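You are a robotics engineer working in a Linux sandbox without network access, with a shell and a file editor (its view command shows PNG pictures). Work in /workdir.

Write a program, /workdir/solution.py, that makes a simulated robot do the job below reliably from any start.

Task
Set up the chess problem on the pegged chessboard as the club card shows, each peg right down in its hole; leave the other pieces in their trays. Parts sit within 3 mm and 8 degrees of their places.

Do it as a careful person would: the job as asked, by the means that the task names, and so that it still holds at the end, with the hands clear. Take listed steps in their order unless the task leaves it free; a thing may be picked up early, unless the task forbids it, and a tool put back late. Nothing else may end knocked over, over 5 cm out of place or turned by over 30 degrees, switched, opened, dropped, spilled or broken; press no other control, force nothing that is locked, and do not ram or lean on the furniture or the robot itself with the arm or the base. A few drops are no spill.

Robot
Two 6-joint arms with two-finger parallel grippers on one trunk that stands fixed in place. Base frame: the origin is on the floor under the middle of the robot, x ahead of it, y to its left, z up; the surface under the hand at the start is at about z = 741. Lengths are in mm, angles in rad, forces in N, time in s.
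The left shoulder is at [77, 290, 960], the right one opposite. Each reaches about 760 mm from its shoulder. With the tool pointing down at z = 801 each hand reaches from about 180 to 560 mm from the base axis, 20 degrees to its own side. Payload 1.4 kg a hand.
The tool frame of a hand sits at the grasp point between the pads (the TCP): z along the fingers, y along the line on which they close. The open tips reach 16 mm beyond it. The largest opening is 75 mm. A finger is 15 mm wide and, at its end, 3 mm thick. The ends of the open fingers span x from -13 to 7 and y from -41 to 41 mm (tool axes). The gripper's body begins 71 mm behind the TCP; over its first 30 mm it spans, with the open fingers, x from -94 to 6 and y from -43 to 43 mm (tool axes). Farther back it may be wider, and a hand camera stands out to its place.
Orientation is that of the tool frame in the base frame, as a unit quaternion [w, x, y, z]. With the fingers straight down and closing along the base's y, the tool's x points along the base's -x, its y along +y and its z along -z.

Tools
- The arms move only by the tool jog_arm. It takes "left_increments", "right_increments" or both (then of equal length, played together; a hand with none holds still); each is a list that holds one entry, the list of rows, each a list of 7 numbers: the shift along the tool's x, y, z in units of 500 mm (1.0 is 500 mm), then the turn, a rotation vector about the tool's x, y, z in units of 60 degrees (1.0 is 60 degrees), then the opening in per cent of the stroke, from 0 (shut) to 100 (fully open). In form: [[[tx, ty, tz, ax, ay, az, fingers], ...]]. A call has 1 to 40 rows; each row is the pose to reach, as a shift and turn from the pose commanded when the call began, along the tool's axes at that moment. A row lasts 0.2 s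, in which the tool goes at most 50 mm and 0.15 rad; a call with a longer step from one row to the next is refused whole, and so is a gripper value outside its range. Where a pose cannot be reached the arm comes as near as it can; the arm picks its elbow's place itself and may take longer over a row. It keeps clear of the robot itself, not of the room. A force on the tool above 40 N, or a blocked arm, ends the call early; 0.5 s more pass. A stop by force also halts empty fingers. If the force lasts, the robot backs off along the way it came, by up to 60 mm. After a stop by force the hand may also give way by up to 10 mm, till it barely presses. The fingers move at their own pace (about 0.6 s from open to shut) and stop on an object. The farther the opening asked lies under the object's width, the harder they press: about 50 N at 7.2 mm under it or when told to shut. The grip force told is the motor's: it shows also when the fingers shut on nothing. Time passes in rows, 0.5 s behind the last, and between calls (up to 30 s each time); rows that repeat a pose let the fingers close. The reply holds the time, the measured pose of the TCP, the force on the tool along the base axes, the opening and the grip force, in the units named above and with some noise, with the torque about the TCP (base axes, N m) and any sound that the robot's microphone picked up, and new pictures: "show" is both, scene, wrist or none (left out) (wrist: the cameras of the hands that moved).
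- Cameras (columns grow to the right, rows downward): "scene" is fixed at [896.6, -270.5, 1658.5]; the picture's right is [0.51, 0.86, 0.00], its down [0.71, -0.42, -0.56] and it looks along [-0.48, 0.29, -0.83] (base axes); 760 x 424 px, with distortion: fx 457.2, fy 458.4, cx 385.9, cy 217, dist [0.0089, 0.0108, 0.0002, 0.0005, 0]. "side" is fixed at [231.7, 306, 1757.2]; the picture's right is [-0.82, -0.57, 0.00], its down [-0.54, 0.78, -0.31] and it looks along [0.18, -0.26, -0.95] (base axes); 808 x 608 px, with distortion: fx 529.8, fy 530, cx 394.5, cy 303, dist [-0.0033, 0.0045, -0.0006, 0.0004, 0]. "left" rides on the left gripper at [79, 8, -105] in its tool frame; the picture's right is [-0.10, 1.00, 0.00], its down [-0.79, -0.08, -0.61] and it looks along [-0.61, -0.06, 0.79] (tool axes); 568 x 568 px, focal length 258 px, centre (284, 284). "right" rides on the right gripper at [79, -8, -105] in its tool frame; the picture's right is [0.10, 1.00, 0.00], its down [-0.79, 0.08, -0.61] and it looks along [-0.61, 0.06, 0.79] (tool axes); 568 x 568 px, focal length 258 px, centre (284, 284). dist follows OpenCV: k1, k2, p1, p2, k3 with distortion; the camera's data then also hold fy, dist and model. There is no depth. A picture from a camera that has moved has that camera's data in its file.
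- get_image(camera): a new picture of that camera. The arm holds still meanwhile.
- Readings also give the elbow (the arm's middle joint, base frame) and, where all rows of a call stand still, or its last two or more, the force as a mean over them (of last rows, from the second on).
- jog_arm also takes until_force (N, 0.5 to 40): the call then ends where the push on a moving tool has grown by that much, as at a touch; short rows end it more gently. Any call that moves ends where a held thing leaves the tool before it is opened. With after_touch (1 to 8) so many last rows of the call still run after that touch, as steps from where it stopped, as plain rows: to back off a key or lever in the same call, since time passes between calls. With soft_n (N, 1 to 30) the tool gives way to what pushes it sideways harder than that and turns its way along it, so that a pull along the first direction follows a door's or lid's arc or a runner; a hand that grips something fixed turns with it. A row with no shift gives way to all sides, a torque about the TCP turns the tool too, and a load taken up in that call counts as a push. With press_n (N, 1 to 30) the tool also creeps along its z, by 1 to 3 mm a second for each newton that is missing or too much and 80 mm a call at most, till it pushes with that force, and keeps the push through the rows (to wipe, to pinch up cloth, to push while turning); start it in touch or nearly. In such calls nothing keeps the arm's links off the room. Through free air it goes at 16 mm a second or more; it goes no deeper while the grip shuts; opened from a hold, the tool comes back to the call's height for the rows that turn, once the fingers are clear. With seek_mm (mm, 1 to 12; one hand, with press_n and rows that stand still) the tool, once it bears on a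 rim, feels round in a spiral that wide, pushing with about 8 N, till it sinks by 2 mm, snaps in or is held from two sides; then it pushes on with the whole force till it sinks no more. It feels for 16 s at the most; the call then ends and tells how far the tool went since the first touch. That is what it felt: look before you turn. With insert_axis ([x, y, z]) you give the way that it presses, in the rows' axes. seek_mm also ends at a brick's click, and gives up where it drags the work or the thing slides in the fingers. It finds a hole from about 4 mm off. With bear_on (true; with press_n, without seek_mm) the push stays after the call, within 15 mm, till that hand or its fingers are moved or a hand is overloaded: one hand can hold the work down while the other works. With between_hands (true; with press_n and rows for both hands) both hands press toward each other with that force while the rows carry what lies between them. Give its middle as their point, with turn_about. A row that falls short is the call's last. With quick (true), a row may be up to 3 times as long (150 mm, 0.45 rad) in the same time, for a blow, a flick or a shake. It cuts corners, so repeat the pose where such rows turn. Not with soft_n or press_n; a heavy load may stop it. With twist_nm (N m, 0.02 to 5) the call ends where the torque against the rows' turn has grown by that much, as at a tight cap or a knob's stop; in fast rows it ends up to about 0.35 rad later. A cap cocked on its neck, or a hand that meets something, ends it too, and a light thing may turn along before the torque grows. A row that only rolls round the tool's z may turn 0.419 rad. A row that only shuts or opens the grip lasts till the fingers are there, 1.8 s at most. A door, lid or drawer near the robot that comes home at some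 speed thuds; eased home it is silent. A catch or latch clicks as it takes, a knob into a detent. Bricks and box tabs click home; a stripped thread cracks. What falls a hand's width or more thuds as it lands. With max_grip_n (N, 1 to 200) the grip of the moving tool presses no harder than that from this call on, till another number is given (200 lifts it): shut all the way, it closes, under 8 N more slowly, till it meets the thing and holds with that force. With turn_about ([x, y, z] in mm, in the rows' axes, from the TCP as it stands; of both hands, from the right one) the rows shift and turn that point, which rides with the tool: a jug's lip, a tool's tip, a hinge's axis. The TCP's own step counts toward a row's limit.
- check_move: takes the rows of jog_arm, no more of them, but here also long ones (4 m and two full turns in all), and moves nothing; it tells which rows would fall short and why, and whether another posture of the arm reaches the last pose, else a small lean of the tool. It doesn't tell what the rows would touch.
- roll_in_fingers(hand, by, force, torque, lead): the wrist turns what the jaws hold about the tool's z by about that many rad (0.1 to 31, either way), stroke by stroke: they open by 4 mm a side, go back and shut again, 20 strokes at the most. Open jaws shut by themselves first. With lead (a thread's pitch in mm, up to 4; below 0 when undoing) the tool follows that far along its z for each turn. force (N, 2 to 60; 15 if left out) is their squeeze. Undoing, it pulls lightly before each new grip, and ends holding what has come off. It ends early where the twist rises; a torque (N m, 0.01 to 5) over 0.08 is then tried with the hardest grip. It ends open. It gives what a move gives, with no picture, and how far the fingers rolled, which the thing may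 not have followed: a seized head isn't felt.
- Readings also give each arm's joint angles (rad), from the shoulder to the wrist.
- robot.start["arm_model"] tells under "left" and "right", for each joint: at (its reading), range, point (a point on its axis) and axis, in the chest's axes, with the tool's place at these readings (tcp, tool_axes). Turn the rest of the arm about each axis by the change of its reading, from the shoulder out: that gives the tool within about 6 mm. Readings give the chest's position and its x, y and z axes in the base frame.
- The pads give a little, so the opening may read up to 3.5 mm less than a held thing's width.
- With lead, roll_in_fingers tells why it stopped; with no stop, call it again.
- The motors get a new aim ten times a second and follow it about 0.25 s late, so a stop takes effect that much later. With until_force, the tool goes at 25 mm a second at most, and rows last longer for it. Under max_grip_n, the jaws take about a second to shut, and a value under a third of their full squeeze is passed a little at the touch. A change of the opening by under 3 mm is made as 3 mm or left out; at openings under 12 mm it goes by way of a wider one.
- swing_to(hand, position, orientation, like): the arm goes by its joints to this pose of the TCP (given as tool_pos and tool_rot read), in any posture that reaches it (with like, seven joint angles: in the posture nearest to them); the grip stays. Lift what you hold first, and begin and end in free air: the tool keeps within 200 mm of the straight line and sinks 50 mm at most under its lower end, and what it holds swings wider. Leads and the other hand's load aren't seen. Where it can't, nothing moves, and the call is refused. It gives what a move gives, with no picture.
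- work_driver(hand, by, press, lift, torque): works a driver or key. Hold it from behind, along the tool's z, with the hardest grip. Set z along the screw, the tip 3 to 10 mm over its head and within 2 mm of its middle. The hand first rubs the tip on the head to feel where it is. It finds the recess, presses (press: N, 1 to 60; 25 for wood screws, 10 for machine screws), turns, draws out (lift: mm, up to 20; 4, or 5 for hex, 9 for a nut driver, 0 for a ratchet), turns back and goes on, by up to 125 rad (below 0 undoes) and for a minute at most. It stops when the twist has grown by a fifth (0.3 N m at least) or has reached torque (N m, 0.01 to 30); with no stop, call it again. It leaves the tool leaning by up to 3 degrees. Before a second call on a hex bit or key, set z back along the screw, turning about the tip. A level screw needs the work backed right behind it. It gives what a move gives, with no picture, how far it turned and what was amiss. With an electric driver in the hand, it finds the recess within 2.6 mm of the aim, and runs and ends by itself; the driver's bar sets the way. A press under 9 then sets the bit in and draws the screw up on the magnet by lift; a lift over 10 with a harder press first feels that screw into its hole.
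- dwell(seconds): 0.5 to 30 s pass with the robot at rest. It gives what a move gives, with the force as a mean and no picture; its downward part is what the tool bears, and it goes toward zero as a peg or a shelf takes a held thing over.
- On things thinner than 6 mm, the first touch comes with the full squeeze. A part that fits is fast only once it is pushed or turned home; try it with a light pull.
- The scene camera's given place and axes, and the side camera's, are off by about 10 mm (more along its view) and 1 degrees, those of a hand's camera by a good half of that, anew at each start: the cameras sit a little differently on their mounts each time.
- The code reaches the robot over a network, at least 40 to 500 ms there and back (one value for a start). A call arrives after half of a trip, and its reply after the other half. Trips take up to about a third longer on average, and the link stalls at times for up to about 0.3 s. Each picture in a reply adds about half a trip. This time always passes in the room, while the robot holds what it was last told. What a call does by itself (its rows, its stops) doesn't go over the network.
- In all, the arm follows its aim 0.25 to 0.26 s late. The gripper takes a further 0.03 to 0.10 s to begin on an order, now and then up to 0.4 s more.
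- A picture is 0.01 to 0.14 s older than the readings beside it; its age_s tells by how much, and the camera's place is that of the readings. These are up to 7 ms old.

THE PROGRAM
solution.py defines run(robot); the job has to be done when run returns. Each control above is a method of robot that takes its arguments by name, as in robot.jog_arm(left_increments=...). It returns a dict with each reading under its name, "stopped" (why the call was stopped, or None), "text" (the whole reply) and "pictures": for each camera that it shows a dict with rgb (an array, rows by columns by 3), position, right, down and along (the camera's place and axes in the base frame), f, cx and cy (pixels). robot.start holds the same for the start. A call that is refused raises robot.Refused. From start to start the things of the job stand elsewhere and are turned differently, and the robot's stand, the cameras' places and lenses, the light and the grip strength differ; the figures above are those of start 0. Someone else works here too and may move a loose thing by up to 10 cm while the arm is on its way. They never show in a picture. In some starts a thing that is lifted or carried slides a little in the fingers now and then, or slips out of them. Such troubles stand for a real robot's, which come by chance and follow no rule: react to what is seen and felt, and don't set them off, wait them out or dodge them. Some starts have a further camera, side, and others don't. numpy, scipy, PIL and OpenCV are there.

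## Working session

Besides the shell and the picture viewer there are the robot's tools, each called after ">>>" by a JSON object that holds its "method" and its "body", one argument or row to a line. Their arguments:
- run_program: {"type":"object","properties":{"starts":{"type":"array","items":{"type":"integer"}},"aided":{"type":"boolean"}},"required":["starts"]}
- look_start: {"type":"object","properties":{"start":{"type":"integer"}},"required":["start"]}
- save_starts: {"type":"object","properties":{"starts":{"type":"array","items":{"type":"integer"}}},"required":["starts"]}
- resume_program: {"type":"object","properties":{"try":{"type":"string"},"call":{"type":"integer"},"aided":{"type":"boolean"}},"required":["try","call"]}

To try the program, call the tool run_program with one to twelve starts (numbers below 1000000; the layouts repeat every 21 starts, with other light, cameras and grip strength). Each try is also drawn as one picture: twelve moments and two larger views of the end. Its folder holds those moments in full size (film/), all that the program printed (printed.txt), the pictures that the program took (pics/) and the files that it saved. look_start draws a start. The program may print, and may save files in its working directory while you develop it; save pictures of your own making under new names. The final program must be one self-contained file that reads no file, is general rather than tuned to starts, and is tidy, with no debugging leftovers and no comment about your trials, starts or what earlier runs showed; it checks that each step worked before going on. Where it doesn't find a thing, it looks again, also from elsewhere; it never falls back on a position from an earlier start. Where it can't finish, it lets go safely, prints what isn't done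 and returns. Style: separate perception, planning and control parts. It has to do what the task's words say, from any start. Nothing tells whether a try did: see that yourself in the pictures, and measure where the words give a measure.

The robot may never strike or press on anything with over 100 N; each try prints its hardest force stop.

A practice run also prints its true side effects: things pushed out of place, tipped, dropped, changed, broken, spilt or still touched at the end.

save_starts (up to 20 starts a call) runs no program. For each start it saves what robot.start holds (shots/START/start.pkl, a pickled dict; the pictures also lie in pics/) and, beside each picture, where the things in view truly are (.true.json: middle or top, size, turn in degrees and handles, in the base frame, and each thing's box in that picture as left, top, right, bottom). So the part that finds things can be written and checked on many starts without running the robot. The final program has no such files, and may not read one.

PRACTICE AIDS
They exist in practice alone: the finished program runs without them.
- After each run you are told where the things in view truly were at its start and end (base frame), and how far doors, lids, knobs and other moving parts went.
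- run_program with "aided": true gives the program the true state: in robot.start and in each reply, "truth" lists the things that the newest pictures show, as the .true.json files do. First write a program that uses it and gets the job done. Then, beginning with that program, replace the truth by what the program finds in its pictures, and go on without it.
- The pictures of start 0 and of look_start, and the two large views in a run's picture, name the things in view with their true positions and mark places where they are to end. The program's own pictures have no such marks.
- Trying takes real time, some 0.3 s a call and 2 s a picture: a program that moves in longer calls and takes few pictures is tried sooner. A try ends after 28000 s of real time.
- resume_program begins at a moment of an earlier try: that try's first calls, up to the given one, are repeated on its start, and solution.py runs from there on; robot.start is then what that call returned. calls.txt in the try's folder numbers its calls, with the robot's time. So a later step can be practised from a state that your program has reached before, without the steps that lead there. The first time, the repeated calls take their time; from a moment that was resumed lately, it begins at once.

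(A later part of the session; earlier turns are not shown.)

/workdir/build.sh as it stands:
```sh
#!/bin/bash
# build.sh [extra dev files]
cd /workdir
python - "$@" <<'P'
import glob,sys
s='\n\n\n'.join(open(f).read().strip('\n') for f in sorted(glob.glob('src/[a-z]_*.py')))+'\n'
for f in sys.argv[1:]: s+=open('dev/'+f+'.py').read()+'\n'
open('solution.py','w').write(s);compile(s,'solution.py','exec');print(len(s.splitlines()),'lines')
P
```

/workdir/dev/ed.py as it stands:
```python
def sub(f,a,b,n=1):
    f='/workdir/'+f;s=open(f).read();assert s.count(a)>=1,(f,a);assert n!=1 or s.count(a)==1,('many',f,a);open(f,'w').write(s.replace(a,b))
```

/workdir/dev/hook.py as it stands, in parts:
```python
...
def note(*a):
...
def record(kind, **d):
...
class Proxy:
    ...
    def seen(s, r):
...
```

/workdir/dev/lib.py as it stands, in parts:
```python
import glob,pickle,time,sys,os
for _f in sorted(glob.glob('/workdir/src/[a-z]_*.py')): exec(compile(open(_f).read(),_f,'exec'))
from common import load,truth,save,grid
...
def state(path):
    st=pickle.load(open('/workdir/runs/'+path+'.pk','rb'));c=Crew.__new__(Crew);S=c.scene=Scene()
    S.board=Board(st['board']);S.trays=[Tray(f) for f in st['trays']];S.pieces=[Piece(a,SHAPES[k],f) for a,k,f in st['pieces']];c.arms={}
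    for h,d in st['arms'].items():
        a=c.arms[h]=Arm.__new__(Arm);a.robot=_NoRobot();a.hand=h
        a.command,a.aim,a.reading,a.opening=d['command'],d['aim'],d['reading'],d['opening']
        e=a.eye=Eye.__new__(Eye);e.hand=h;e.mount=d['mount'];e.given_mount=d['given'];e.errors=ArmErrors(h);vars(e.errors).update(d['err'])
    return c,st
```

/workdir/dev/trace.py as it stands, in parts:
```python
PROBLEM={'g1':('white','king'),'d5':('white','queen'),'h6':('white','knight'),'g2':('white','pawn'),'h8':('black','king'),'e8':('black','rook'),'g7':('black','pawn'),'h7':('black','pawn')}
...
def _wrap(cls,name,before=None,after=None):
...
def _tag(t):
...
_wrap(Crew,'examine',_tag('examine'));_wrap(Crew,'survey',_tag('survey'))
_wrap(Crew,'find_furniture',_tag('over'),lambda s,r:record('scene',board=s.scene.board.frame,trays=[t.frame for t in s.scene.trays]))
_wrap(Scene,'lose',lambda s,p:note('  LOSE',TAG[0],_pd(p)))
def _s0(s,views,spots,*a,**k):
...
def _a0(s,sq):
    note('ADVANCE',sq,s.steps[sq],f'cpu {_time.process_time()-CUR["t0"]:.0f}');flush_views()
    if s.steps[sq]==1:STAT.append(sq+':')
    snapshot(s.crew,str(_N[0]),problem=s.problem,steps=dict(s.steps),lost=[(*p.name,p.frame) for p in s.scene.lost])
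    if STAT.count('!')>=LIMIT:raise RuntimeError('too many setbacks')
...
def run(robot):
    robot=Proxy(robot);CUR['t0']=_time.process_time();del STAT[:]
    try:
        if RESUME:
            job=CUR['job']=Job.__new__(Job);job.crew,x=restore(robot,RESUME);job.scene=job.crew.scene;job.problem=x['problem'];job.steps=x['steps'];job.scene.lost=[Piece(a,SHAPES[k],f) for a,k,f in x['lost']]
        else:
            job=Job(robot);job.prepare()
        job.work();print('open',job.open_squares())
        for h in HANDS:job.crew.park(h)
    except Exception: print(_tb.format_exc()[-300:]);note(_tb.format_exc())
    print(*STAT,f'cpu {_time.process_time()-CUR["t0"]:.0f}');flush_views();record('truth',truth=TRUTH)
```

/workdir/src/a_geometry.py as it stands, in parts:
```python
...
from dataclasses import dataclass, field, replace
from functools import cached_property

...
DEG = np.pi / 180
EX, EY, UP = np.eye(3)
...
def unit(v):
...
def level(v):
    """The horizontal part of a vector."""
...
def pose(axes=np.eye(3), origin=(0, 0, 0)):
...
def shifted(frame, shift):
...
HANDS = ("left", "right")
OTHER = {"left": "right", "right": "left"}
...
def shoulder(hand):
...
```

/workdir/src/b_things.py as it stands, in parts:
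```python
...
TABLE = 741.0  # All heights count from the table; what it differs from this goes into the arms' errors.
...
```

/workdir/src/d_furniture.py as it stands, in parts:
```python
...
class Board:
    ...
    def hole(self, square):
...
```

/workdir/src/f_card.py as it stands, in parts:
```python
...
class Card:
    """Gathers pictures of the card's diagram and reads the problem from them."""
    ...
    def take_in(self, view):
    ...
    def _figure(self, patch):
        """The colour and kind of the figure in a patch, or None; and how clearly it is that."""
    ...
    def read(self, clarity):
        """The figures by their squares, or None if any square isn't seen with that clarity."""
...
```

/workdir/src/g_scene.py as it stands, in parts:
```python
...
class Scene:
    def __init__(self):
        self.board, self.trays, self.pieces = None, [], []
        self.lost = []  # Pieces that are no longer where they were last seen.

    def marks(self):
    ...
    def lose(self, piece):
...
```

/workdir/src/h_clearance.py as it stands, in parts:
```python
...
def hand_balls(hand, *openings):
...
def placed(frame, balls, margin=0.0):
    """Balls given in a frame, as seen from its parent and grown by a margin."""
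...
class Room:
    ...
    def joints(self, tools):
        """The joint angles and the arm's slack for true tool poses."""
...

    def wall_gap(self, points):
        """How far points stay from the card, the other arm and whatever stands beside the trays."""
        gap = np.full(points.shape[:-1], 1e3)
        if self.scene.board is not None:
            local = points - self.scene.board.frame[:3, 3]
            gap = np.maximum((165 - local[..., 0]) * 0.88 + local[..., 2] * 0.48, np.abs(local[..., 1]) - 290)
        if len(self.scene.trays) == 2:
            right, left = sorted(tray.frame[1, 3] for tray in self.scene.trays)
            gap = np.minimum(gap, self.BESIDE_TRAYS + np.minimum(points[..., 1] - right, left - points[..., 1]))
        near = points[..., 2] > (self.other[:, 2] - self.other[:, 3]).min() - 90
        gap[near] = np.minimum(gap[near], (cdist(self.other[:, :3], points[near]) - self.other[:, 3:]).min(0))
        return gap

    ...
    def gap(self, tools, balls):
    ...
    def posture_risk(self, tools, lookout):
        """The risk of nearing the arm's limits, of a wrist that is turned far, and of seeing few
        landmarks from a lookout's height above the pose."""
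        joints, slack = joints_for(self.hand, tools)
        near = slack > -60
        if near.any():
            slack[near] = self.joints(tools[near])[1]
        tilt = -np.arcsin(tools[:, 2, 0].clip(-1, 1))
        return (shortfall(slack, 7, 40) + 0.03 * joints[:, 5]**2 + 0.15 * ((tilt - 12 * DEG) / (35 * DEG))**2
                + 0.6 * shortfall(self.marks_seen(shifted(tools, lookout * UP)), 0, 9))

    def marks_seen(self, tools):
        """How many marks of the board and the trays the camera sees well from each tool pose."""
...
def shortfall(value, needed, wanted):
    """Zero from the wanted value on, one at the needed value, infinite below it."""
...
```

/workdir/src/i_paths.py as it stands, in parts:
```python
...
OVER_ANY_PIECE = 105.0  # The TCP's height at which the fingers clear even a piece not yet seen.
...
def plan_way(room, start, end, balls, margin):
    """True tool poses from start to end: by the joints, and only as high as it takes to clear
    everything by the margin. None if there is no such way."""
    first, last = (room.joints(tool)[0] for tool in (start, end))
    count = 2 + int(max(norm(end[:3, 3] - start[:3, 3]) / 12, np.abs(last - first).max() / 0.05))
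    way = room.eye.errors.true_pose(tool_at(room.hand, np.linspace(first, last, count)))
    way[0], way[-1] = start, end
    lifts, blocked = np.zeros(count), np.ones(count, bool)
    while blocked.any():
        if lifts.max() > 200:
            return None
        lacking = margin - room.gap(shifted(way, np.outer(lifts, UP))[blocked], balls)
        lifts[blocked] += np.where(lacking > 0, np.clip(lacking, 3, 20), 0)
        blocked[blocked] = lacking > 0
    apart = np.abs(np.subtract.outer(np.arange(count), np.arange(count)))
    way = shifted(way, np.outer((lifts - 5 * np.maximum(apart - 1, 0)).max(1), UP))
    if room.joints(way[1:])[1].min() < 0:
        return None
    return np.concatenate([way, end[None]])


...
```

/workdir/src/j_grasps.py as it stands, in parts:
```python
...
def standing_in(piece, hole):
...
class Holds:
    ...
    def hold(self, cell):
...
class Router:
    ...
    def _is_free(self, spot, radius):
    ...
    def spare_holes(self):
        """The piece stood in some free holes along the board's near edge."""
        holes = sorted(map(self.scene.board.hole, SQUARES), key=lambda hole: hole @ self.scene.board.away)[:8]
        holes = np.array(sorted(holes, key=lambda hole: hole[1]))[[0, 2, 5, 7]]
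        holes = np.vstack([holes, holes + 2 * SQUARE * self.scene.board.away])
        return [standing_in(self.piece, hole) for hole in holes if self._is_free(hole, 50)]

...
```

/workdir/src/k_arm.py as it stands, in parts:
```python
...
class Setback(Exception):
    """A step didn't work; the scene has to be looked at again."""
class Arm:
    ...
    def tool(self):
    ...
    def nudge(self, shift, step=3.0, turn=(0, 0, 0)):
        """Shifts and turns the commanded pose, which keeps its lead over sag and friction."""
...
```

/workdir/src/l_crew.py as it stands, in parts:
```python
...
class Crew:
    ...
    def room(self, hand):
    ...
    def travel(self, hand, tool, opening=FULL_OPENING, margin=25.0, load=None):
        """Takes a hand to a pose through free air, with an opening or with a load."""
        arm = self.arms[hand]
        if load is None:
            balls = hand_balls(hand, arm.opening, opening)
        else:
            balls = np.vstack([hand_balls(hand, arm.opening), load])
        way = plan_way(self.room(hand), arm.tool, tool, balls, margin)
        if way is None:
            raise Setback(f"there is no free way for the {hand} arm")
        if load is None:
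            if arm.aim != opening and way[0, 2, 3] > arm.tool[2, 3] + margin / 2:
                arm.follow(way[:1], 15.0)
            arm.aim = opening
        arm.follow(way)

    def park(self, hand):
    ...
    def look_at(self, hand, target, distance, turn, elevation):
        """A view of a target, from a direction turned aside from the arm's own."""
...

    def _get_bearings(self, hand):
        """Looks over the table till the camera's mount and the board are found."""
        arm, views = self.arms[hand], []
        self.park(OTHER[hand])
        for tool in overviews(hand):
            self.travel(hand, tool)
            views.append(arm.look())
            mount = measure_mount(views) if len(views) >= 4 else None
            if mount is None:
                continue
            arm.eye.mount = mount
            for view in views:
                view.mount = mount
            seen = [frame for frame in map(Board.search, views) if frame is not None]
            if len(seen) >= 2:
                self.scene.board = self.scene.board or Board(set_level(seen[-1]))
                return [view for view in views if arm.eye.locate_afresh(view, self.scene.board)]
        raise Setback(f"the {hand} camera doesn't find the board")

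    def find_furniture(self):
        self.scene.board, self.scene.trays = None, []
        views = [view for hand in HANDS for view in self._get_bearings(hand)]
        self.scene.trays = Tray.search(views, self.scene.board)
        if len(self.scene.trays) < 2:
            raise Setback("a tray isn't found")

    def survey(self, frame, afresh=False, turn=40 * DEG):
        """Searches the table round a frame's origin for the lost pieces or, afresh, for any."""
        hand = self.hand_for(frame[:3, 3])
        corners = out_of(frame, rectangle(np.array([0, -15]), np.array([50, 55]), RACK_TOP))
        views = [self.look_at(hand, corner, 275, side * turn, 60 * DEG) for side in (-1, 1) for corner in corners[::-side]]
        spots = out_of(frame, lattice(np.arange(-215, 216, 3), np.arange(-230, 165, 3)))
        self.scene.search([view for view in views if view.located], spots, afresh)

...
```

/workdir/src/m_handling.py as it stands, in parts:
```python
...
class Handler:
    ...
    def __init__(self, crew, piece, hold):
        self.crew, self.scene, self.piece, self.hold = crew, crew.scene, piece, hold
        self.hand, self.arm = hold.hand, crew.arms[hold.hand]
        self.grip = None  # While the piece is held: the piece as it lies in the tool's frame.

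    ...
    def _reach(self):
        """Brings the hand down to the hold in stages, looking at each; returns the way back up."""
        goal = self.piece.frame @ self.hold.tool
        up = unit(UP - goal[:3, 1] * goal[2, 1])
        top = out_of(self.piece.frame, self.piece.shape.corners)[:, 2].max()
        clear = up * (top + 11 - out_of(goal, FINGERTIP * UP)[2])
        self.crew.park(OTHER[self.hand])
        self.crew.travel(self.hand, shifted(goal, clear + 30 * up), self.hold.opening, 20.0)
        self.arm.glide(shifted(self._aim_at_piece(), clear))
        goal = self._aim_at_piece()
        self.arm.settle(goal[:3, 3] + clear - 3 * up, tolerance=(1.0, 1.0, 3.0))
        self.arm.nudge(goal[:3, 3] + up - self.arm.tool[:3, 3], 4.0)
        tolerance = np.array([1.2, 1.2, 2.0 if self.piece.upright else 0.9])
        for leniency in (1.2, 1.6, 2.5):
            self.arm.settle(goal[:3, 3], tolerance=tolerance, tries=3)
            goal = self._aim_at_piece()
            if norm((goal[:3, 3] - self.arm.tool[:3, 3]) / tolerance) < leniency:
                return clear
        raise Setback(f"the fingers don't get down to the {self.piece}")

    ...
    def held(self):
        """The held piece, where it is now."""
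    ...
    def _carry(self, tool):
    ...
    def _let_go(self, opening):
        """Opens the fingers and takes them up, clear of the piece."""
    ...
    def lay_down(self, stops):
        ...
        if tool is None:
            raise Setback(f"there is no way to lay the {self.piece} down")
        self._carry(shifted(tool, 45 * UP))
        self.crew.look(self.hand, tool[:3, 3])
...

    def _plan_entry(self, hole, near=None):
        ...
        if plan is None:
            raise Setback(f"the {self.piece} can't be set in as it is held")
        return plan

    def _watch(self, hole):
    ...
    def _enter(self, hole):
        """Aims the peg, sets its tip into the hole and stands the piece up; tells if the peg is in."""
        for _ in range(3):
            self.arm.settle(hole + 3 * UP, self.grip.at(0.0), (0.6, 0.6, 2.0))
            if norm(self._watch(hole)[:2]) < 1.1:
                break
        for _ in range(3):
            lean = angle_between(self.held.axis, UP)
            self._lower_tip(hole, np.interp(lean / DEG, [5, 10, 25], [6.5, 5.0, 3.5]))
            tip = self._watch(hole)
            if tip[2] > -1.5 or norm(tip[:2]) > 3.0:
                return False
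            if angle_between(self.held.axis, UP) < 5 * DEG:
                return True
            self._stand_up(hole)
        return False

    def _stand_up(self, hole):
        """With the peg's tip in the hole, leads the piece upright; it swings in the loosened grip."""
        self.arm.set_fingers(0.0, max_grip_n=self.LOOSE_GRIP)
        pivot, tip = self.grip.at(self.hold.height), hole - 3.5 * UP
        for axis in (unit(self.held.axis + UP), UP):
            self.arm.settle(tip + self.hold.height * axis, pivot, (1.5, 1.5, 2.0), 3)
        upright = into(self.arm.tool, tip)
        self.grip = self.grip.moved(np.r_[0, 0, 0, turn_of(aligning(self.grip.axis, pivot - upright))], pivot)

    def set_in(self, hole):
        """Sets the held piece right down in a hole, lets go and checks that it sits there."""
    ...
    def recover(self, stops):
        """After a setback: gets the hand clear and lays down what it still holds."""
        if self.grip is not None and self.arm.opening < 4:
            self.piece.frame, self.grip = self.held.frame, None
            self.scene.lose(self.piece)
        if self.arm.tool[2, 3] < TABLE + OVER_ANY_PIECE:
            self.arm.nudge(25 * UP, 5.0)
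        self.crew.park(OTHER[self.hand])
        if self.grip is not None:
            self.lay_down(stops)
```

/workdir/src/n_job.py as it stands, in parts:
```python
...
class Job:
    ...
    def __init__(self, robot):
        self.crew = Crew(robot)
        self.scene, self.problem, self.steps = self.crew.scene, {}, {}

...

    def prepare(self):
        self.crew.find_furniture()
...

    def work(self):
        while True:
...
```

```bash
cd /workdir/dev && export OMP_NUM_THREADS=1 OPENBLAS_NUM_THREADS=1 && cat > e1.py <<'E'
from ed import sub
f='src/h_clearance.py'
sub(f,'''    def wall_gap(self, points):''','''    def within_reach(self, tools):
        """The tool poses, drawn a little toward the shoulder where the arm would fall short."""
        inward = unit(level(shoulder(self.hand) - tools[..., :3, 3]))
        for _ in range(4):
            tools = shifted(tools, np.clip(4 - self.joints(tools)[1], 0, 8)[..., None] * inward)
        return tools

    def wall_gap(self, points):''')
sub(f,'''        """The risk of nearing the arm's limits, of a wrist that is turned far, and of seeing few
        landmarks from a lookout's height above the pose."""''','''        """The risk of nearing the arm's limits, of a wrist that is turned far, of seeing few
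        landmarks from a lookout's height above the pose, and of repeating what has failed."""''')
sub(f,'''        return (shortfall(slack, 7, 40) + 0.03 * joints[:, 5]**2 + 0.15 * ((tilt - 12 * DEG) / (35 * DEG))**2
                + 0.6 * shortfall(self.marks_seen(shifted(tools, lookout * UP)), 0, 9))''','''        repeating = sum(np.exp(-np.sum(((tools - failed) / [0.5, 0.5, 0.5, 30])**2, axis=(1, 2)))
                        for failed in self.scene.failed_poses)
        return (shortfall(slack, 7, 40) + 0.03 * joints[:, 5]**2 + 0.15 * ((tilt - 12 * DEG) / (35 * DEG))**2
                + 0.6 * shortfall(self.marks_seen(shifted(tools, lookout * UP)), 0, 9) + 0.7 * repeating)''')
f='src/g_scene.py'
sub(f,'''        self.lost = []  # Pieces that are no longer where they were last seen.
''','''        self.problem = {}  # For each square of the card, its piece's colour and kind.
        self.lost = []  # Pieces that are no longer where they were last seen.
        self.failed_poses = []  # Tool poses at which something went wrong.
''')
f='src/i_paths.py'
sub(f,'''    if room.joints(way[1:])[1].min() < 0:
        return None
''','''    way = room.within_reach(way)
    if room.joints(way[1:])[1].min() < 0 or room.gap(way, balls).min() < margin / 2:
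        return None
''')
f='src/j_grasps.py'
sub(f,'''        return [standing_in(self.piece, hole) for hole in holes if self._is_free(hole, 50)]''','''        holes = holes[cdist(holes, [self.scene.board.hole(square) for square in self.scene.problem]).min(1) > 5]
        return [standing_in(self.piece, hole) for hole in holes if self._is_free(hole, 50)]''')
f='src/l_crew.py'
sub(f,'''    def _get_bearings(self, hand):
        """Looks over the table till the camera's mount and the board are found."""''','''    def _get_bearings(self, hand, least):
        """Looks over the table, at least so many times, till the camera's mount and the board are found."""''')
sub(f,"if len(views) >= 4 else","if len(views) >= least else")
sub(f,'''    def find_furniture(self):
        self.scene.board, self.scene.trays = None, []
        views = [view for hand in HANDS for view in self._get_bearings(hand)]
''','''    def find_furniture(self, looks):
        self.scene.board, self.scene.trays = None, []
        views = [view for hand in HANDS for view in self._get_bearings(hand, looks)]
''')
sub(f,'''    def survey(self''','''    def read_card(self):
        """Looks at the card from one place after another till its diagram is clear."""
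        card = Card(self.scene.board)
        for number, (distance, turn, elevation, hand) in enumerate(
                itertools.product((390, 460), (0, 14, -14), (28,), HANDS[::-1])):
            self.park(OTHER[hand])
            card.take_in(self.look_at(hand, card.middle + 50 * EY, distance, turn * DEG, elevation * DEG))
            problem = card.read(1.25 - 0.02 * number) if number else None
            if problem:
                return problem
        raise Setback("the card can't be read")

    def survey(self''')
sub(f,'''        for number, (distance, turn, elevation, hand) in enumerate(
                itertools.product((390, 460), (0, 14, -14), (28,), HANDS[::-1])):''','''        for number, (distance, turn, hand) in enumerate(itertools.product((390, 460), (0, 14, -14), HANDS[::-1])):''')
sub(f,"turn * DEG, elevation * DEG))\n            problem","turn * DEG, 28 * DEG))\n            problem")
f='src/m_handling.py'
sub(f,'''        self.grip = None  # While''','''        self.goal = piece.frame @ hold.tool  # The tool pose that is being worked toward.
        self.grip = None  # While''')
sub(f,'''        goal = self.piece.frame @ self.hold.tool
        up =''','''        goal = self.goal
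        up =''')
sub(f,'''        self._carry(shifted(tool, 45 * UP))''','''        self.goal = tool
        self._carry(shifted(tool, 45 * UP))''')
sub(f,'''as it is held")
        return plan''','''as it is held")
        self.goal = plan[0]
        return plan''')
sub(f,'''        if self.grip is not None and self.arm.opening < 4:
            self.piece.frame, self.grip = self.held.frame, None
            self.scene.lose(self.piece)
        if self.arm.tool[2, 3] < TABLE + OVER_ANY_PIECE:
            self.arm.nudge(25 * UP, 5.0)
        self.crew.park(OTHER[self.hand])
        if self.grip is not None:
            self.lay_down(stops)
''','''        for _ in range(3):
            self.scene.failed_poses.append(self.goal)
            if self.grip is not None and self.arm.opening < 4:
                self.piece.frame, self.grip = self.held.frame, None
                self.scene.lose(self.piece)
            try:
                if self.arm.tool[2, 3] < TABLE + OVER_ANY_PIECE:
                    self.arm.nudge(25 * UP, 5.0)
                self.crew.park(OTHER[self.hand])
                if self.grip is not None:
                    self.lay_down(stops)
                return
            except Setback as setback:
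                print(f"Trying another way out, as {setback}.")
        if self.grip is not None:
            self._put_down_here()

    def _put_down_here(self):
        """Lowers the held piece to just above whatever is beneath it, and lets go."""
        drops = np.arange(0, 400, 2.0)
        balls = np.vstack([hand_balls(self.hand, self.arm.opening + 8), placed(self.grip.frame, self.grip.shape.balls)])
        gaps = self.crew.room(self.hand).gap(shifted(self.arm.tool, -np.outer(drops, UP)), balls)
        self.arm.nudge(-drops[np.argmax(gaps < 2)] * UP, 6.0)
        self._let_go(self.arm.opening + 8)
''')
f='src/l_crew.py'
sub(f,'''        way = plan_way(self.room(hand), arm.tool, tool, balls, margin)''','''        room = self.room(hand)
        way = plan_way(room, arm.tool, room.within_reach(tool), balls, margin)''')
f='src/n_job.py'
s=open('/workdir/'+f).read()
s=s.replace('self.scene, self.problem, self.steps = self.crew.scene, {}, {}','self.scene, self.steps = self.crew.scene, {}').replace('self.problem','self.scene.problem')
s=s[:s.index('    def prepare(self):')]+'''    def _persist(self, step, *choices):
        """Carries out a step with each of some choices in turn, till it works."""
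        for choice in choices[:-1]:
            try:
                return step(choice)
            except Setback as setback:
                print(f"Looking again, as {setback}.")
        return step(choices[-1])

    def prepare(self):
        self._persist(self.crew.find_furniture, 4, 6, 8)
        self.scene.problem = self.crew.read_card()
        self.steps = dict.fromkeys(self.scene.problem, 0)
        for tray in sorted(self.scene.trays, key=lambda tray: -tray.frame[1, 3]):
            self._persist(partial(self.crew.survey, tray.frame, True), 40 * DEG, 30 * DEG)

'''+s[s.index('    def work(self):'):]
open('/workdir/'+f,'w').write(s)
sub('src/a_geometry.py','import cached_property','import cached_property, partial')
f='dev/trace.py'
sub(f,"problem=s.problem,","problem=s.scene.problem,failed=s.scene.failed_poses,")
sub(f,"job.problem=x['problem'];","job.scene.problem=x['problem'];job.scene.failed_poses=x.get('failed',[]);")
sub(f,"_wrap(Scene,'lose'","""def _cr(s,r,c):
    F={q:s._figure(np.mean(p,0)) for q,p in s.patches.items() if p};note('card',len(F),r==PROBLEM,'%.2f'%min([f[1] for f in F.values()]+[9]))
    if r and r!=PROBLEM:STAT.append('WRONG CARD')
_wrap(Card,'read',None,_cr);_wrap(Crew,'read_card',_tag('card'))
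_wrap(Scene,'lose'""")
sub('dev/lib.py',";c.arms={}\n",";c.arms={};S.problem=st['extra']['problem'];S.failed_poses=st['extra'].get('failed',[])\n")
E
python e1.py; cd ..; ./build.sh hook trace
```

```text
2653 lines
```

>>> {"method": "run_program", "body": {
  "starts": [1,14,3,7,9,11],
  "aided": true
}}

```text
start 1: the program ran to its end; ended at 25 s after 18 calls; force stops 0; side effects: none; picture: runs/014_start1/film.png
truly, at the start (base frame, mm): pegged chessboard middle [560.0, 30.0, 761.0], turned -90.0 degrees; white pegged king middle [387.0, 292.0, 766.0], turned 85.0 degrees; white pegged pawn middle [402.0, 398.0, 774.0], turned 75.0 degrees; white pegged knight middle [588.0, 371.0, 762.0], turned 5.0 degrees; white pegged queen middle [479.0, 219.0, 766.0], turned -163.0 degrees; black pegged pawn middle [479.0, -411.0, 774.0], turned 172.0 degrees; black pegged rook middle [492.0, -358.0, 780.0], turned -87.0 degrees; black pegged king middle [649.0, -324.0, 763.0], turned 79.0 degrees; black pegged pawn middle [505.0, -193.0, 774.0], turned -107.0 degrees; white pegged rook middle [457.0, 401.0, 780.0], turned -87.0 degrees; white chessmen tray middle [525.0, 345.0, 758.0], turned -87.0 degrees; black pegged queen middle [489.0, -298.0, 787.0], turned -87.0 degrees; white pegged bishop middle [527.0, 405.0, 783.0], turned -87.0 degrees; black chessmen tray middle [554.0, -295.0, 758.0], turned -87.0 degrees; black pegged knight middle [562.0, -355.0, 781.0], turned -87.0 degrees
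truly, at the end (base frame, mm): pegged chessboard middle [560.0, 30.0, 761.0], turned -90.0 degrees; white pegged king middle [387.0, 292.0, 766.0], turned 85.0 degrees; white pegged pawn middle [402.0, 398.0, 774.0], turned 75.0 degrees; white pegged knight middle [588.0, 371.0, 762.0], turned 5.0 degrees; white pegged queen middle [479.0, 219.0, 766.0], turned -163.0 degrees; black pegged pawn middle [479.0, -411.0, 774.0], turned 172.0 degrees; black pegged rook middle [492.0, -358.0, 780.0], turned -87.0 degrees; black pegged king middle [649.0, -324.0, 763.0], turned 79.0 degrees; black pegged pawn middle [505.0, -193.0, 774.0], turned -107.0 degrees; white pegged rook middle [457.0, 401.0, 780.0], turned -87.0 degrees; white chessmen tray middle [525.0, 345.0, 758.0], turned -87.0 degrees; white pegged bishop middle [527.0, 405.0, 783.0], turned -87.0 degrees; black pegged queen middle [489.0, -298.0, 787.0], turned -87.0 degrees; black chessmen tray middle [554.0, -295.0, 758.0], turned -87.0 degrees; chess club card middle [819.0, 38.0, 883.0], turned -87.0 degrees; black pegged knight middle [562.0, -355.0, 781.0], turned -87.0 degrees
truly, parts that move: sandwich press switch turns from -7 (shut) to 7 (open) degrees: -7 at the start, -7 to -7 on the way, -7 at the end
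 4, 6, 8)
    ~~~~~~~~~~~~~^^^^^^^^^^^^^^^^^^^^^^^^^^^^^^^^^^^
  File "solution.py", line 2487, in _persist
    return step(choice)
  File "solution.py", line 2582, in g
    if after:after(s,r,*a,**k)
             ~~~~~^^^^^^^^^^^^
TypeError: <lambda>() takes 2 positional arguments but 3 were given

cpu 3

start 14: the program ran to its end; ended at 30 s after 18 calls; force stops 0; side effects: none; picture: runs/014_start14/film.png
truly, at the start (base frame, mm): pegged chessboard middle [559.0, 34.0, 748.0], turned -86.0 degrees; white pegged king middle [455.0, 357.0, 779.0], turned -85.0 degrees; white pegged pawn middle [404.0, 351.0, 762.0], turned 171.0 degrees; white pegged knight middle [602.0, 344.0, 750.0], turned 154.0 degrees; white pegged queen middle [607.0, 420.0, 751.0], turned 113.0 degrees; black pegged pawn middle [503.0, -221.0, 764.0], turned -85.0 degrees; black pegged rook middle [513.0, -340.0, 767.0], turned -85.0 degrees; black pegged king middle [556.0, -412.0, 753.0], turned -109.0 degrees; black pegged pawn middle [519.0, -401.0, 762.0], turned 7.0 degrees; sandwich press switch middle [512.0, -691.0, 925.0], turned to -7.0 degrees (shut -7.0, open 7.0); black pegged queen middle [508.0, -281.0, 774.0], turned -85.0 degrees; white pegged rook middle [450.0, 417.0, 767.0], turned -85.0 degrees; black pegged knight middle [583.0, -335.0, 769.0], turned -85.0 degrees; white chessmen tray middle [519.0, 363.0, 746.0], turned -85.0 degrees; black chessmen tray middle [573.0, -275.0, 746.0], turned -85.0 degrees; white pegged bishop middle [519.0, 423.0, 771.0], turned -85.0 degrees
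truly, at the end (base frame, mm): pegged chessboard middle [559.0, 34.0, 748.0], turned -86.0 degrees; white pegged king middle [455.0, 357.0, 779.0], turned -85.0 degrees; white pegged pawn middle [404.0, 351.0, 762.0], turned 171.0 degrees; white pegged knight middle [602.0, 344.0, 750.0], turned 154.0 degrees; white pegged queen middle [607.0, 420.0, 751.0], turned 113.0 degrees; black pegged pawn middle [503.0, -221.0, 764.0], turned -85.0 degrees; black pegged rook middle [513.0, -340.0, 767.0], turned -85.0 degrees; black pegged king middle [556.0, -412.0, 753.0], turned -109.0 degrees; black pegged pawn middle [519.0, -401.0, 762.0], turned 7.0 degrees; white pegged rook middle [450.0, 417.0, 767.0], turned -85.0 degrees; white chessmen tray middle [519.0, 363.0, 746.0], turned -85.0 degrees; white pegged bishop middle [519.0, 423.0, 771.0], turned -85.0 degrees; black pegged queen middle [508.0, -281.0, 774.0], turned -85.0 degrees; black chessmen tray middle [573.0, -275.0, 746.0], turned -85.0 degrees; chess club card middle [819.0, 65.0, 870.0], turned -86.0 degrees; black pegged knight middle [583.0, -335.0, 769.0], turned -85.0 degrees
truly, parts that move: sandwich press switch turns from -7 (shut) to 7 (open) degrees: -7 at the start, -7 to -7 on the way, -7 at the end
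 4, 6, 8)
    ~~~~~~~~~~~~~^^^^^^^^^^^^^^^^^^^^^^^^^^^^^^^^^^^
  File "solution.py", line 2487, in _persist
    return step(choice)
  File "solution.py", line 2582, in g
    if after:after(s,r,*a,**k)
             ~~~~~^^^^^^^^^^^^
TypeError: <lambda>() takes 2 positional arguments but 3 were given

cpu 4

start 3: the program ran to its end; ended at 27 s after 18 calls; force stops 0; side effects: none; picture: runs/014_start3/film.png
truly, at the start (base frame, mm): pegged chessboard middle [540.0, 72.0, 756.0], turned 9.0 degrees; white pegged king middle [462.0, 387.0, 786.0], turned -84.0 degrees; white pegged pawn middle [405.0, 427.0, 769.0], turned 51.0 degrees; white pegged knight middle [586.0, 301.0, 757.0], turned 84.0 degrees; white pegged queen middle [578.0, 348.0, 759.0], turned -174.0 degrees; black pegged pawn middle [461.0, -345.0, 769.0], turned 177.0 degrees; black pegged rook middle [508.0, -354.0, 759.0], turned 70.0 degrees; black pegged king middle [661.0, -283.0, 758.0], turned -52.0 degrees; black pegged pawn middle [633.0, -184.0, 769.0], turned -44.0 degrees; empty can middle [60.0, -659.0, 962.0], turned -174.0 degrees; sandwich press switch middle [538.0, -660.0, 933.0], turned to -7.0 degrees (shut -7.0, open 7.0); black pegged queen middle [526.0, -250.0, 782.0], turned -84.0 degrees; empty can middle [-24.0, -668.0, 962.0], turned -174.0 degrees; black pegged knight middle [602.0, -303.0, 776.0], turned -84.0 degrees; white pegged rook middle [456.0, 446.0, 775.0], turned -84.0 degrees; black chessmen tray middle [591.0, -244.0, 753.0], turned -84.0 degrees
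truly, at the end (base frame, mm): pegged chessboard middle [540.0, 72.0, 756.0], turned 9.0 degrees; white pegged king middle [462.0, 387.0, 786.0], turned -84.0 degrees; white pegged pawn middle [405.0, 427.0, 769.0], turned 51.0 degrees; white pegged knight middle [586.0, 301.0, 757.0], turned 84.0 degrees; white pegged queen middle [578.0, 348.0, 759.0], turned -174.0 degrees; black pegged pawn middle [461.0, -345.0, 769.0], turned 177.0 degrees; black pegged rook middle [508.0, -354.0, 759.0], turned 70.0 degrees; black pegged king middle [661.0, -283.0, 758.0], turned -52.0 degrees; black pegged pawn middle [633.0, -184.0, 769.0], turned -44.0 degrees; white pegged rook middle [456.0, 446.0, 775.0], turned -84.0 degrees; white chessmen tray middle [527.0, 393.0, 753.0], turned -84.0 degrees; black pegged queen middle [526.0, -250.0, 782.0], turned -84.0 degrees; white pegged bishop middle [526.0, 453.0, 778.0], turned -84.0 degrees; black chessmen tray middle [591.0, -244.0, 753.0], turned -84.0 degrees; black pegged knight middle [602.0, -303.0, 776.0], turned -84.0 degrees; chess club card middle [839.0, 82.0, 878.0], turned -84.0 degrees
truly, parts that move: sandwich press switch turns from -7 (shut) to 7 (open) degrees: -7 at the start, -7 to -7 on the way, -7 at the end
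 4, 6, 8)
    ~~~~~~~~~~~~~^^^^^^^^^^^^^^^^^^^^^^^^^^^^^^^^^^^
  File "solution.py", line 2487, in _persist
    return step(choice)
  File "solution.py", line 2582, in g
    if after:after(s,r,*a,**k)
             ~~~~~^^^^^^^^^^^^
TypeError: <lambda>() takes 2 positional arguments but 3 were given

cpu 3

start 7: the program ran to its end; ended at 29 s after 18 calls; force stops 0; side effects: none; picture: runs/014_start7/film.png
truly, at the start (base frame, mm): pegged chessboard middle [572.0, 12.0, 754.0], turned -84.0 degrees; white pegged king middle [422.0, 384.0, 757.0], turned -127.0 degrees; white pegged pawn middle [428.0, 297.0, 756.0], turned 104.0 degrees; white pegged knight middle [519.0, 218.0, 759.0], turned -164.0 degrees; white pegged queen middle [630.0, 328.0, 757.0], turned -88.0 degrees; black pegged pawn middle [469.0, -231.0, 767.0], turned -69.0 degrees; black pegged rook middle [477.0, -418.0, 759.0], turned -102.0 degrees; black pegged king middle [691.0, -198.0, 756.0], turned -122.0 degrees; black pegged pawn middle [548.0, -421.0, 767.0], turned 69.0 degrees; black pegged queen middle [538.0, -304.0, 780.0], turned -86.0 degrees; black chessmen tray middle [602.0, -299.0, 751.0], turned -86.0 degrees; black pegged knight middle [612.0, -359.0, 774.0], turned -86.0 degrees; white pegged rook middle [486.0, 394.0, 773.0], turned -86.0 degrees
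truly, at the end (base frame, mm): pegged chessboard middle [572.0, 12.0, 754.0], turned -84.0 degrees; white pegged king middle [422.0, 384.0, 757.0], turned -127.0 degrees; white pegged pawn middle [428.0, 297.0, 756.0], turned 104.0 degrees; white pegged knight middle [519.0, 218.0, 759.0], turned -164.0 degrees; white pegged queen middle [630.0, 328.0, 757.0], turned -88.0 degrees; black pegged pawn middle [469.0, -231.0, 767.0], turned -69.0 degrees; black pegged rook middle [477.0, -418.0, 759.0], turned -102.0 degrees; black pegged king middle [691.0, -198.0, 756.0], turned -122.0 degrees; black pegged pawn middle [548.0, -421.0, 767.0], turned 69.0 degrees; white pegged rook middle [486.0, 394.0, 773.0], turned -86.0 degrees; white chessmen tray middle [555.0, 339.0, 751.0], turned -86.0 degrees; white pegged bishop middle [555.0, 399.0, 776.0], turned -86.0 degrees; black pegged queen middle [538.0, -304.0, 780.0], turned -86.0 degrees; black chessmen tray middle [602.0, -299.0, 751.0], turned -86.0 degrees; chess club card middle [858.0, 54.0, 876.0], turned -85.0 degrees
truly, parts that move: sandwich press switch turns from -7 (shut) to 7 (open) degrees: -7 at the start, -7 to -7 on the way, -7 at the end
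 4, 6, 8)
    ~~~~~~~~~~~~~^^^^^^^^^^^^^^^^^^^^^^^^^^^^^^^^^^^
  File "solution.py", line 2487, in _persist
    return step(choice)
  File "solution.py", line 2582, in g
    if after:after(s,r,*a,**k)
             ~~~~~^^^^^^^^^^^^
TypeError: <lambda>() takes 2 positional arguments but 3 were given

cpu 4

start 9: the program ran to its end; ended at 22 s after 18 calls; force stops 0; side effects: none; picture: runs/014_start9/film.png
truly, at the start (base frame, mm): pegged chessboard middle [565.0, 155.0, 757.0], turned -86.0 degrees; white pegged king middle [467.0, 460.0, 787.0], turned -86.0 degrees; white pegged pawn middle [407.0, 380.0, 759.0], turned -132.0 degrees; white pegged knight middle [549.0, 601.0, 761.0], turned 4.0 degrees; white pegged queen middle [478.0, 354.0, 760.0], turned -75.0 degrees; black pegged pawn middle [451.0, -88.0, 770.0], turned -47.0 degrees; black pegged rook middle [445.0, -300.0, 760.0], turned -9.0 degrees; black pegged king middle [648.0, -150.0, 759.0], turned 134.0 degrees; black pegged pawn middle [619.0, -100.0, 770.0], turned -26.0 degrees; sandwich press switch middle [507.0, -604.0, 934.0], turned to -7.0 degrees (shut -7.0, open 7.0); empty can middle [30.0, -587.0, 963.0], turned -176.0 degrees; white chessmen tray middle [532.0, 464.0, 754.0], turned -86.0 degrees; white pegged rook middle [463.0, 520.0, 776.0], turned -86.0 degrees; black pegged queen middle [510.0, -194.0, 783.0], turned -86.0 degrees; white pegged bishop middle [533.0, 524.0, 779.0], turned -86.0 degrees; empty can middle [-55.0, -592.0, 963.0], turned -176.0 degrees
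truly, at the end (base frame, mm): pegged chessboard middle [565.0, 155.0, 757.0], turned -86.0 degrees; white pegged king middle [467.0, 460.0, 787.0], turned -86.0 degrees; white pegged pawn middle [407.0, 380.0, 759.0], turned -132.0 degrees; white pegged knight middle [549.0, 601.0, 761.0], turned 4.0 degrees; white pegged queen middle [478.0, 354.0, 760.0], turned -75.0 degrees; black pegged pawn middle [451.0, -88.0, 770.0], turned -47.0 degrees; black pegged rook middle [445.0, -300.0, 760.0], turned -9.0 degrees; black pegged king middle [648.0, -150.0, 759.0], turned 134.0 degrees; black pegged pawn middle [619.0, -100.0, 770.0], turned -26.0 degrees; black pegged queen middle [510.0, -194.0, 783.0], turned -86.0 degrees; black chessmen tray middle [575.0, -190.0, 754.0], turned -86.0 degrees; white pegged rook middle [463.0, 520.0, 776.0], turned -86.0 degrees; white chessmen tray middle [532.0, 464.0, 754.0], turned -86.0 degrees; black pegged knight middle [584.0, -250.0, 777.0], turned -86.0 degrees; white pegged bishop middle [533.0, 524.0, 779.0], turned -86.0 degrees; chess club card middle [833.0, 160.0, 879.0], turned -87.0 degrees
truly, parts that move: sandwich press switch turns from -7 (shut) to 7 (open) degrees: -7 at the start, -7 to -7 on the way, -7 at the end
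 4, 6, 8)
    ~~~~~~~~~~~~~^^^^^^^^^^^^^^^^^^^^^^^^^^^^^^^^^^^
  File "solution.py", line 2487, in _persist
    return step(choice)
  File "solution.py", line 2582, in g
    if after:after(s,r,*a,**k)
             ~~~~~^^^^^^^^^^^^
TypeError: <lambda>() takes 2 positional arguments but 3 were given

cpu 3

start 11: the program ran to its end; ended at 24 s after 18 calls; force stops 0; side effects: none; picture: runs/014_start11/film.png
truly, at the start (base frame, mm): pegged chessboard middle [541.0, 151.0, 753.0], turned -94.0 degrees; white pegged king middle [396.0, 526.0, 759.0], turned -60.0 degrees; white pegged pawn middle [402.0, 480.0, 767.0], turned 80.0 degrees; white pegged knight middle [638.0, 421.0, 755.0], turned 157.0 degrees; white pegged queen middle [538.0, 410.0, 779.0], turned -87.0 degrees; black pegged pawn middle [436.0, -98.0, 767.0], turned -127.0 degrees; black pegged rook middle [490.0, -281.0, 756.0], turned -160.0 degrees; black pegged king middle [551.0, -32.0, 757.0], turned -114.0 degrees; black pegged pawn middle [557.0, -282.0, 767.0], turned 158.0 degrees; sandwich press switch middle [499.0, -584.0, 930.0], turned to -7.0 degrees (shut -7.0, open 7.0); empty can middle [22.0, -564.0, 960.0], turned -177.0 degrees; white pegged rook middle [461.0, 525.0, 772.0], turned -87.0 degrees; empty can middle [-63.0, -569.0, 960.0], turned -177.0 degrees; black pegged queen middle [504.0, -174.0, 779.0], turned -87.0 degrees; white pegged bishop middle [531.0, 529.0, 776.0], turned -87.0 degrees; white chessmen tray middle [530.0, 469.0, 751.0], turned -87.0 degrees
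truly, at the end (base frame, mm): pegged chessboard middle [541.0, 151.0, 753.0], turned -94.0 degrees; white pegged king middle [396.0, 526.0, 759.0], turned -60.0 degrees; white pegged pawn middle [402.0, 480.0, 767.0], turned 80.0 degrees; white pegged knight middle [638.0, 421.0, 755.0], turned 157.0 degrees; white pegged queen middle [538.0, 410.0, 779.0], turned -87.0 degrees; black pegged pawn middle [436.0, -98.0, 767.0], turned -127.0 degrees; black pegged rook middle [490.0, -281.0, 756.0], turned -160.0 degrees; black pegged king middle [551.0, -32.0, 757.0], turned -114.0 degrees; black pegged pawn middle [557.0, -282.0, 767.0], turned 158.0 degrees; black pegged queen middle [504.0, -174.0, 779.0], turned -87.0 degrees; black chessmen tray middle [569.0, -170.0, 751.0], turned -87.0 degrees; black pegged knight middle [577.0, -229.0, 774.0], turned -87.0 degrees; white pegged rook middle [461.0, 525.0, 772.0], turned -87.0 degrees; white chessmen tray middle [530.0, 469.0, 751.0], turned -87.0 degrees; white pegged bishop middle [531.0, 529.0, 776.0], turned -87.0 degrees; white patch plug middle [785.0, -112.0, 753.0], turned 1.0 degrees
truly, parts that move: sandwich press switch turns from -7 (shut) to 7 (open) degrees: -7 at the start, -7 to -7 on the way, -7 at the end
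 4, 6, 8)
    ~~~~~~~~~~~~~^^^^^^^^^^^^^^^^^^^^^^^^^^^^^^^^^^^
  File "solution.py", line 2487, in _persist
    return step(choice)
  File "solution.py", line 2582, in g
    if after:after(s,r,*a,**k)
             ~~~~~^^^^^^^^^^^^
TypeError: <lambda>() takes 2 positional arguments but 3 were given

cpu 3
```

```bash
cd /workdir/dev && cat > e1.py <<'E'
from ed import sub
f='dev/trace.py'
sub(f,"lambda s,r:record('scene'","lambda s,r,n:record('scene'")
sub(f,"""        if after:after(s,r,*a,**k)
""","""        try:
            if after:after(s,r,*a,**k)
        except Exception:note('DEV ERROR',_tb.format_exc()[-300:])
""")
sub(f,"print(_tb.format_exc()[-300:])","print(_tb.format_exc()[-150:])")
E
python e1.py; cd ..; ./build.sh hook trace
```

```text
2655 lines
```

>>> {"method": "run_program", "body": {
  "starts": [1,14],
  "aided": true
}}

```text
start 1: the program ran to its end; ended at 1015 s after 625 calls; force stops 0; side effects: none; picture: runs/015_start1/film.png
truly, at the start (base frame, mm): pegged chessboard middle [560.0, 30.0, 761.0], turned -90.0 degrees; white pegged king middle [387.0, 292.0, 766.0], turned 85.0 degrees; white pegged pawn middle [402.0, 398.0, 774.0], turned 75.0 degrees; white pegged knight middle [588.0, 371.0, 762.0], turned 5.0 degrees; white pegged queen middle [479.0, 219.0, 766.0], turned -163.0 degrees; black pegged pawn middle [479.0, -411.0, 774.0], turned 172.0 degrees; black pegged rook middle [492.0, -358.0, 780.0], turned -87.0 degrees; black pegged king middle [649.0, -324.0, 763.0], turned 79.0 degrees; black pegged pawn middle [505.0, -193.0, 774.0], turned -107.0 degrees; white pegged rook middle [457.0, 401.0, 780.0], turned -87.0 degrees; white chessmen tray middle [525.0, 345.0, 758.0], turned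 -87.0 degrees; black pegged queen middle [489.0, -298.0, 787.0], turned -87.0 degrees; white pegged bishop middle [527.0, 405.0, 783.0], turned -87.0 degrees; black chessmen tray middle [554.0, -295.0, 758.0], turned -87.0 degrees; black pegged knight middle [562.0, -355.0, 781.0], turned -87.0 degrees
truly, at the end (base frame, mm): pegged chessboard middle [560.0, 30.0, 761.0], turned -90.0 degrees; white pegged king middle [455.0, -45.0, 797.0], turned -124.0 degrees; white pegged pawn middle [485.0, -45.0, 782.0], turned 29.0 degrees; white pegged knight middle [605.0, -75.0, 786.0], turned 67.0 degrees; white pegged queen middle [575.0, 45.0, 792.0], turned 113.0 degrees; black pegged pawn middle [635.0, -45.0, 782.0], turned -176.0 degrees; black pegged rook middle [665.0, 15.0, 785.0], turned -56.0 degrees; black pegged king middle [665.0, -75.0, 797.0], turned 108.0 degrees; black pegged pawn middle [635.0, -74.0, 782.0], turned -97.0 degrees; white pegged rook middle [458.0, 402.0, 780.0], turned -87.0 degrees; black pegged queen middle [489.0, -298.0, 787.0], turned -87.0 degrees; white chessmen tray middle [526.0, 345.0, 758.0], turned -87.0 degrees; white pegged bishop middle [528.0, 405.0, 783.0], turned -87.0 degrees; black chessmen tray middle [554.0, -295.0, 758.0], turned -87.0 degrees; black pegged knight middle [562.0, -355.0, 781.0], turned -87.0 degrees
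truly, parts that move: sandwich press switch turns from -7 (shut) to 7 (open) degrees: -7 at the start, -7 to -7 on the way, -7 at the end
Looking again, as the fingers don't get down to the white knight.
Looking again, as the other camera has no sight of the hole.
open []
h8: T H e8: H h7: H g7: H h6: T H ! H d5: H ! H g2: H g1: H miss miss miss cpu 206

start 14: the program ran to its end; ended at 1324 s after 695 calls; force stops 0; side effects: none; picture: runs/015_start14/film.png
truly, at the start (base frame, mm): pegged chessboard middle [559.0, 34.0, 748.0], turned -86.0 degrees; white pegged king middle [455.0, 357.0, 779.0], turned -85.0 degrees; white pegged pawn middle [404.0, 351.0, 762.0], turned 171.0 degrees; white pegged knight middle [602.0, 344.0, 750.0], turned 154.0 degrees; white pegged queen middle [607.0, 420.0, 751.0], turned 113.0 degrees; black pegged pawn middle [503.0, -221.0, 764.0], turned -85.0 degrees; black pegged rook middle [513.0, -340.0, 767.0], turned -85.0 degrees; black pegged king middle [556.0, -412.0, 753.0], turned -109.0 degrees; black pegged pawn middle [519.0, -401.0, 762.0], turned 7.0 degrees; sandwich press switch middle [512.0, -691.0, 925.0], turned to -7.0 degrees (shut -7.0, open 7.0); black pegged queen middle [508.0, -281.0, 774.0], turned -85.0 degrees; white pegged rook middle [450.0, 417.0, 767.0], turned -85.0 degrees; black pegged knight middle [583.0, -335.0, 769.0], turned -85.0 degrees; white chessmen tray middle [519.0, 363.0, 746.0], turned -85.0 degrees; black chessmen tray middle [573.0, -275.0, 746.0], turned -85.0 degrees; white pegged bishop middle [519.0, 423.0, 771.0], turned -85.0 degrees
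truly, at the end (base frame, mm): pegged chessboard middle [559.0, 34.0, 748.0], turned -86.0 degrees; white pegged king middle [459.0, -48.0, 784.0], turned -162.0 degrees; white pegged pawn middle [489.0, -45.0, 769.0], turned 62.0 degrees; white pegged knight middle [611.0, -67.0, 774.0], turned 118.0 degrees; white pegged queen middle [607.0, 420.0, 752.0], turned 113.0 degrees; black pegged pawn middle [641.0, -65.0, 769.0], turned -73.0 degrees; black pegged rook middle [665.0, 27.0, 773.0], turned -42.0 degrees; black pegged king middle [671.0, -63.0, 784.0], turned -141.0 degrees; black pegged pawn middle [639.0, -35.0, 769.0], turned 12.0 degrees; white pegged rook middle [450.0, 417.0, 767.0], turned -85.0 degrees; black pegged queen middle [508.0, -280.0, 774.0], turned -85.0 degrees; white chessmen tray middle [519.0, 363.0, 746.0], turned -85.0 degrees; white pegged bishop middle [519.0, 423.0, 771.0], turned -85.0 degrees; black chessmen tray middle [573.0, -275.0, 746.0], turned -85.0 degrees; black pegged knight middle [583.0, -334.0, 769.0], turned -85.0 degrees; blue patch plug middle [711.0, 338.0, 748.0], turned -175.0 degrees
truly, parts that move: sandwich press switch turns from -7 (shut) to 7 (open) degrees: -7 at the start, -7 to -7 on the way, -7 at the end
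Looking again, as the white queen isn't found.
Looking again, as the white queen isn't found.
Looking again, as the white queen isn't found.
Looking again, as things round the white pawn aren't where they were.
Looking again, as things round the white pawn aren't where they were.
open ['d5']
h8: T H e8: H h7: H g7: H h6: T H d5: ! ! ! g2: H ! H ! H g1: H cpu 231
```

```bash
cd /workdir && cat > dev/n.sh <<'E'
#!/bin/bash
# n.sh run first last : notes between calls
awk -v a=$2 -v b=$3 '{n=substr($1,2,length($1)-2)+0; if(n>=a&&n<=b)print}' /workdir/runs/$1/notes.txt | sed 's/  */ /g; s/\[ /[/g; s/ \]/]/g; s/| truth//' | cut -c1-${4:-230}
E
chmod +x dev/n.sh; grep -E "card|SETBACK|FAILED|LOSE|DEV" runs/015_start1/notes.txt runs/015_start14/notes.txt -h; grep found runs/015_start14/notes.txt | cut -c1-120
```

```text
[23] card 64 False 1.20
[26] card 64 False 1.20
[29]    locate l card False [0. 0. 0. 0. 0. 0.]
[29] card 64 True 1.24
[324] SETBACK the fingers don't get down to the white knight
[399] SETBACK the other camera has no sight of the hole
[543]   ENTER FAILED
[569]   ENTER FAILED
[590]   ENTER FAILED
[20]    locate r card True [ 1.5  6.2 -1.5  0.8  0.9  0.8]
[23]    locate l card True [-2.8  7.7  0.   0.8  0.   0.3]
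[23] card 64 True 1.29
[423] SETBACK the white queen isn't found
[507] SETBACK the white queen isn't found
[591] SETBACK the white queen isn't found
[603]   LOSE aim white rook [428.4 409.9 770.7] tilt 0 head -54 | truth d[-0.9  0.1 -0.3] tilt 0 @603
[603] SETBACK things round the white pawn aren't where they were
[613]   LOSE aim white bishop [497.8 419.1 775. ] tilt 1 head -179 | truth d[-0.2  0.3 -0. ] tilt 0 @613
[613]   LOSE aim white king [436.3 350.5 782.5] tilt 0 head 63 | truth d[-0.7  0.5 -0.5] tilt 0 @613
[613] SETBACK things round the white pawn aren't where they were
[39]   found white rook [428.4 409.9 770.7] tilt 0 head -54 | truth d[-0.9  0.1 -0.3] tilt 0 @39
[39]   found white bishop [497.8 419.1 775. ] tilt 1 head -179 | truth d[-0.2  0.3 -0. ] tilt 0 @39
[39]   found white king [436.3 350.5 782.5] tilt 0 head 63 | truth d[-0.7  0.5 -0.5] tilt 0 @39
[39]   found white pawn [386.  341.9 766.1] tilt 1 head 77 | truth d[-0.3  0.1  0.1] tilt 0 @39
[39]   found white knight [585.1 343.3 752.6] tilt 98 head 64 | truth d[ 0.6 -0.2 -1.4] tilt 97 @39
[56]   found black rook [ 527.4 -344.2  768.2] tilt 0 head -18 | truth d[ 0.8 -0.6 -2.8] tilt 0 @56
[56]   found black pawn [ 511.8 -225.1  766.3] tilt 1 head 26 | truth d[ 0.1 -0.  -1.7] tilt 0 @56
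[56]   found black queen [ 519.6 -284.7  776.5] tilt 1 head 11 | truth d[ 0.5  0.1 -1.5] tilt 0 @56
[56]   found black knight [ 596.7 -335.1  770.4] tilt 1 head 15 | truth d[ 0.4  0.6 -2.6] tilt 0 @56
[56]   found black king [ 573.7 -414.2  755.2] tilt 110 head -78 | truth d[ 1.2 -0.5 -1.8] tilt 109 @56
[56]   found black pawn [ 536.2 -404.3  764.9] tilt 1 head -95 | truth d[ 1.1 -0.1 -1.1] tilt 0 @56
[423] SETBACK the white queen isn't found
[507] SETBACK the white queen isn't found
[591] SETBACK the white queen isn't found
[609]   found white rook [428.8 410.1 769.4] tilt 1 head -159 | truth d[-0.6  0.3 -1.6] tilt 0 @609
[618]   found white king [436.4 350.4 782. ] tilt 0 head 10 | truth d[-0.6  0.4 -1. ] tilt 0 @618
[658]   found white bishop [498.2 419.2 773. ] tilt 1 head -21 | truth d[ 0.2  0.4 -2. ] tilt 0 @658
```

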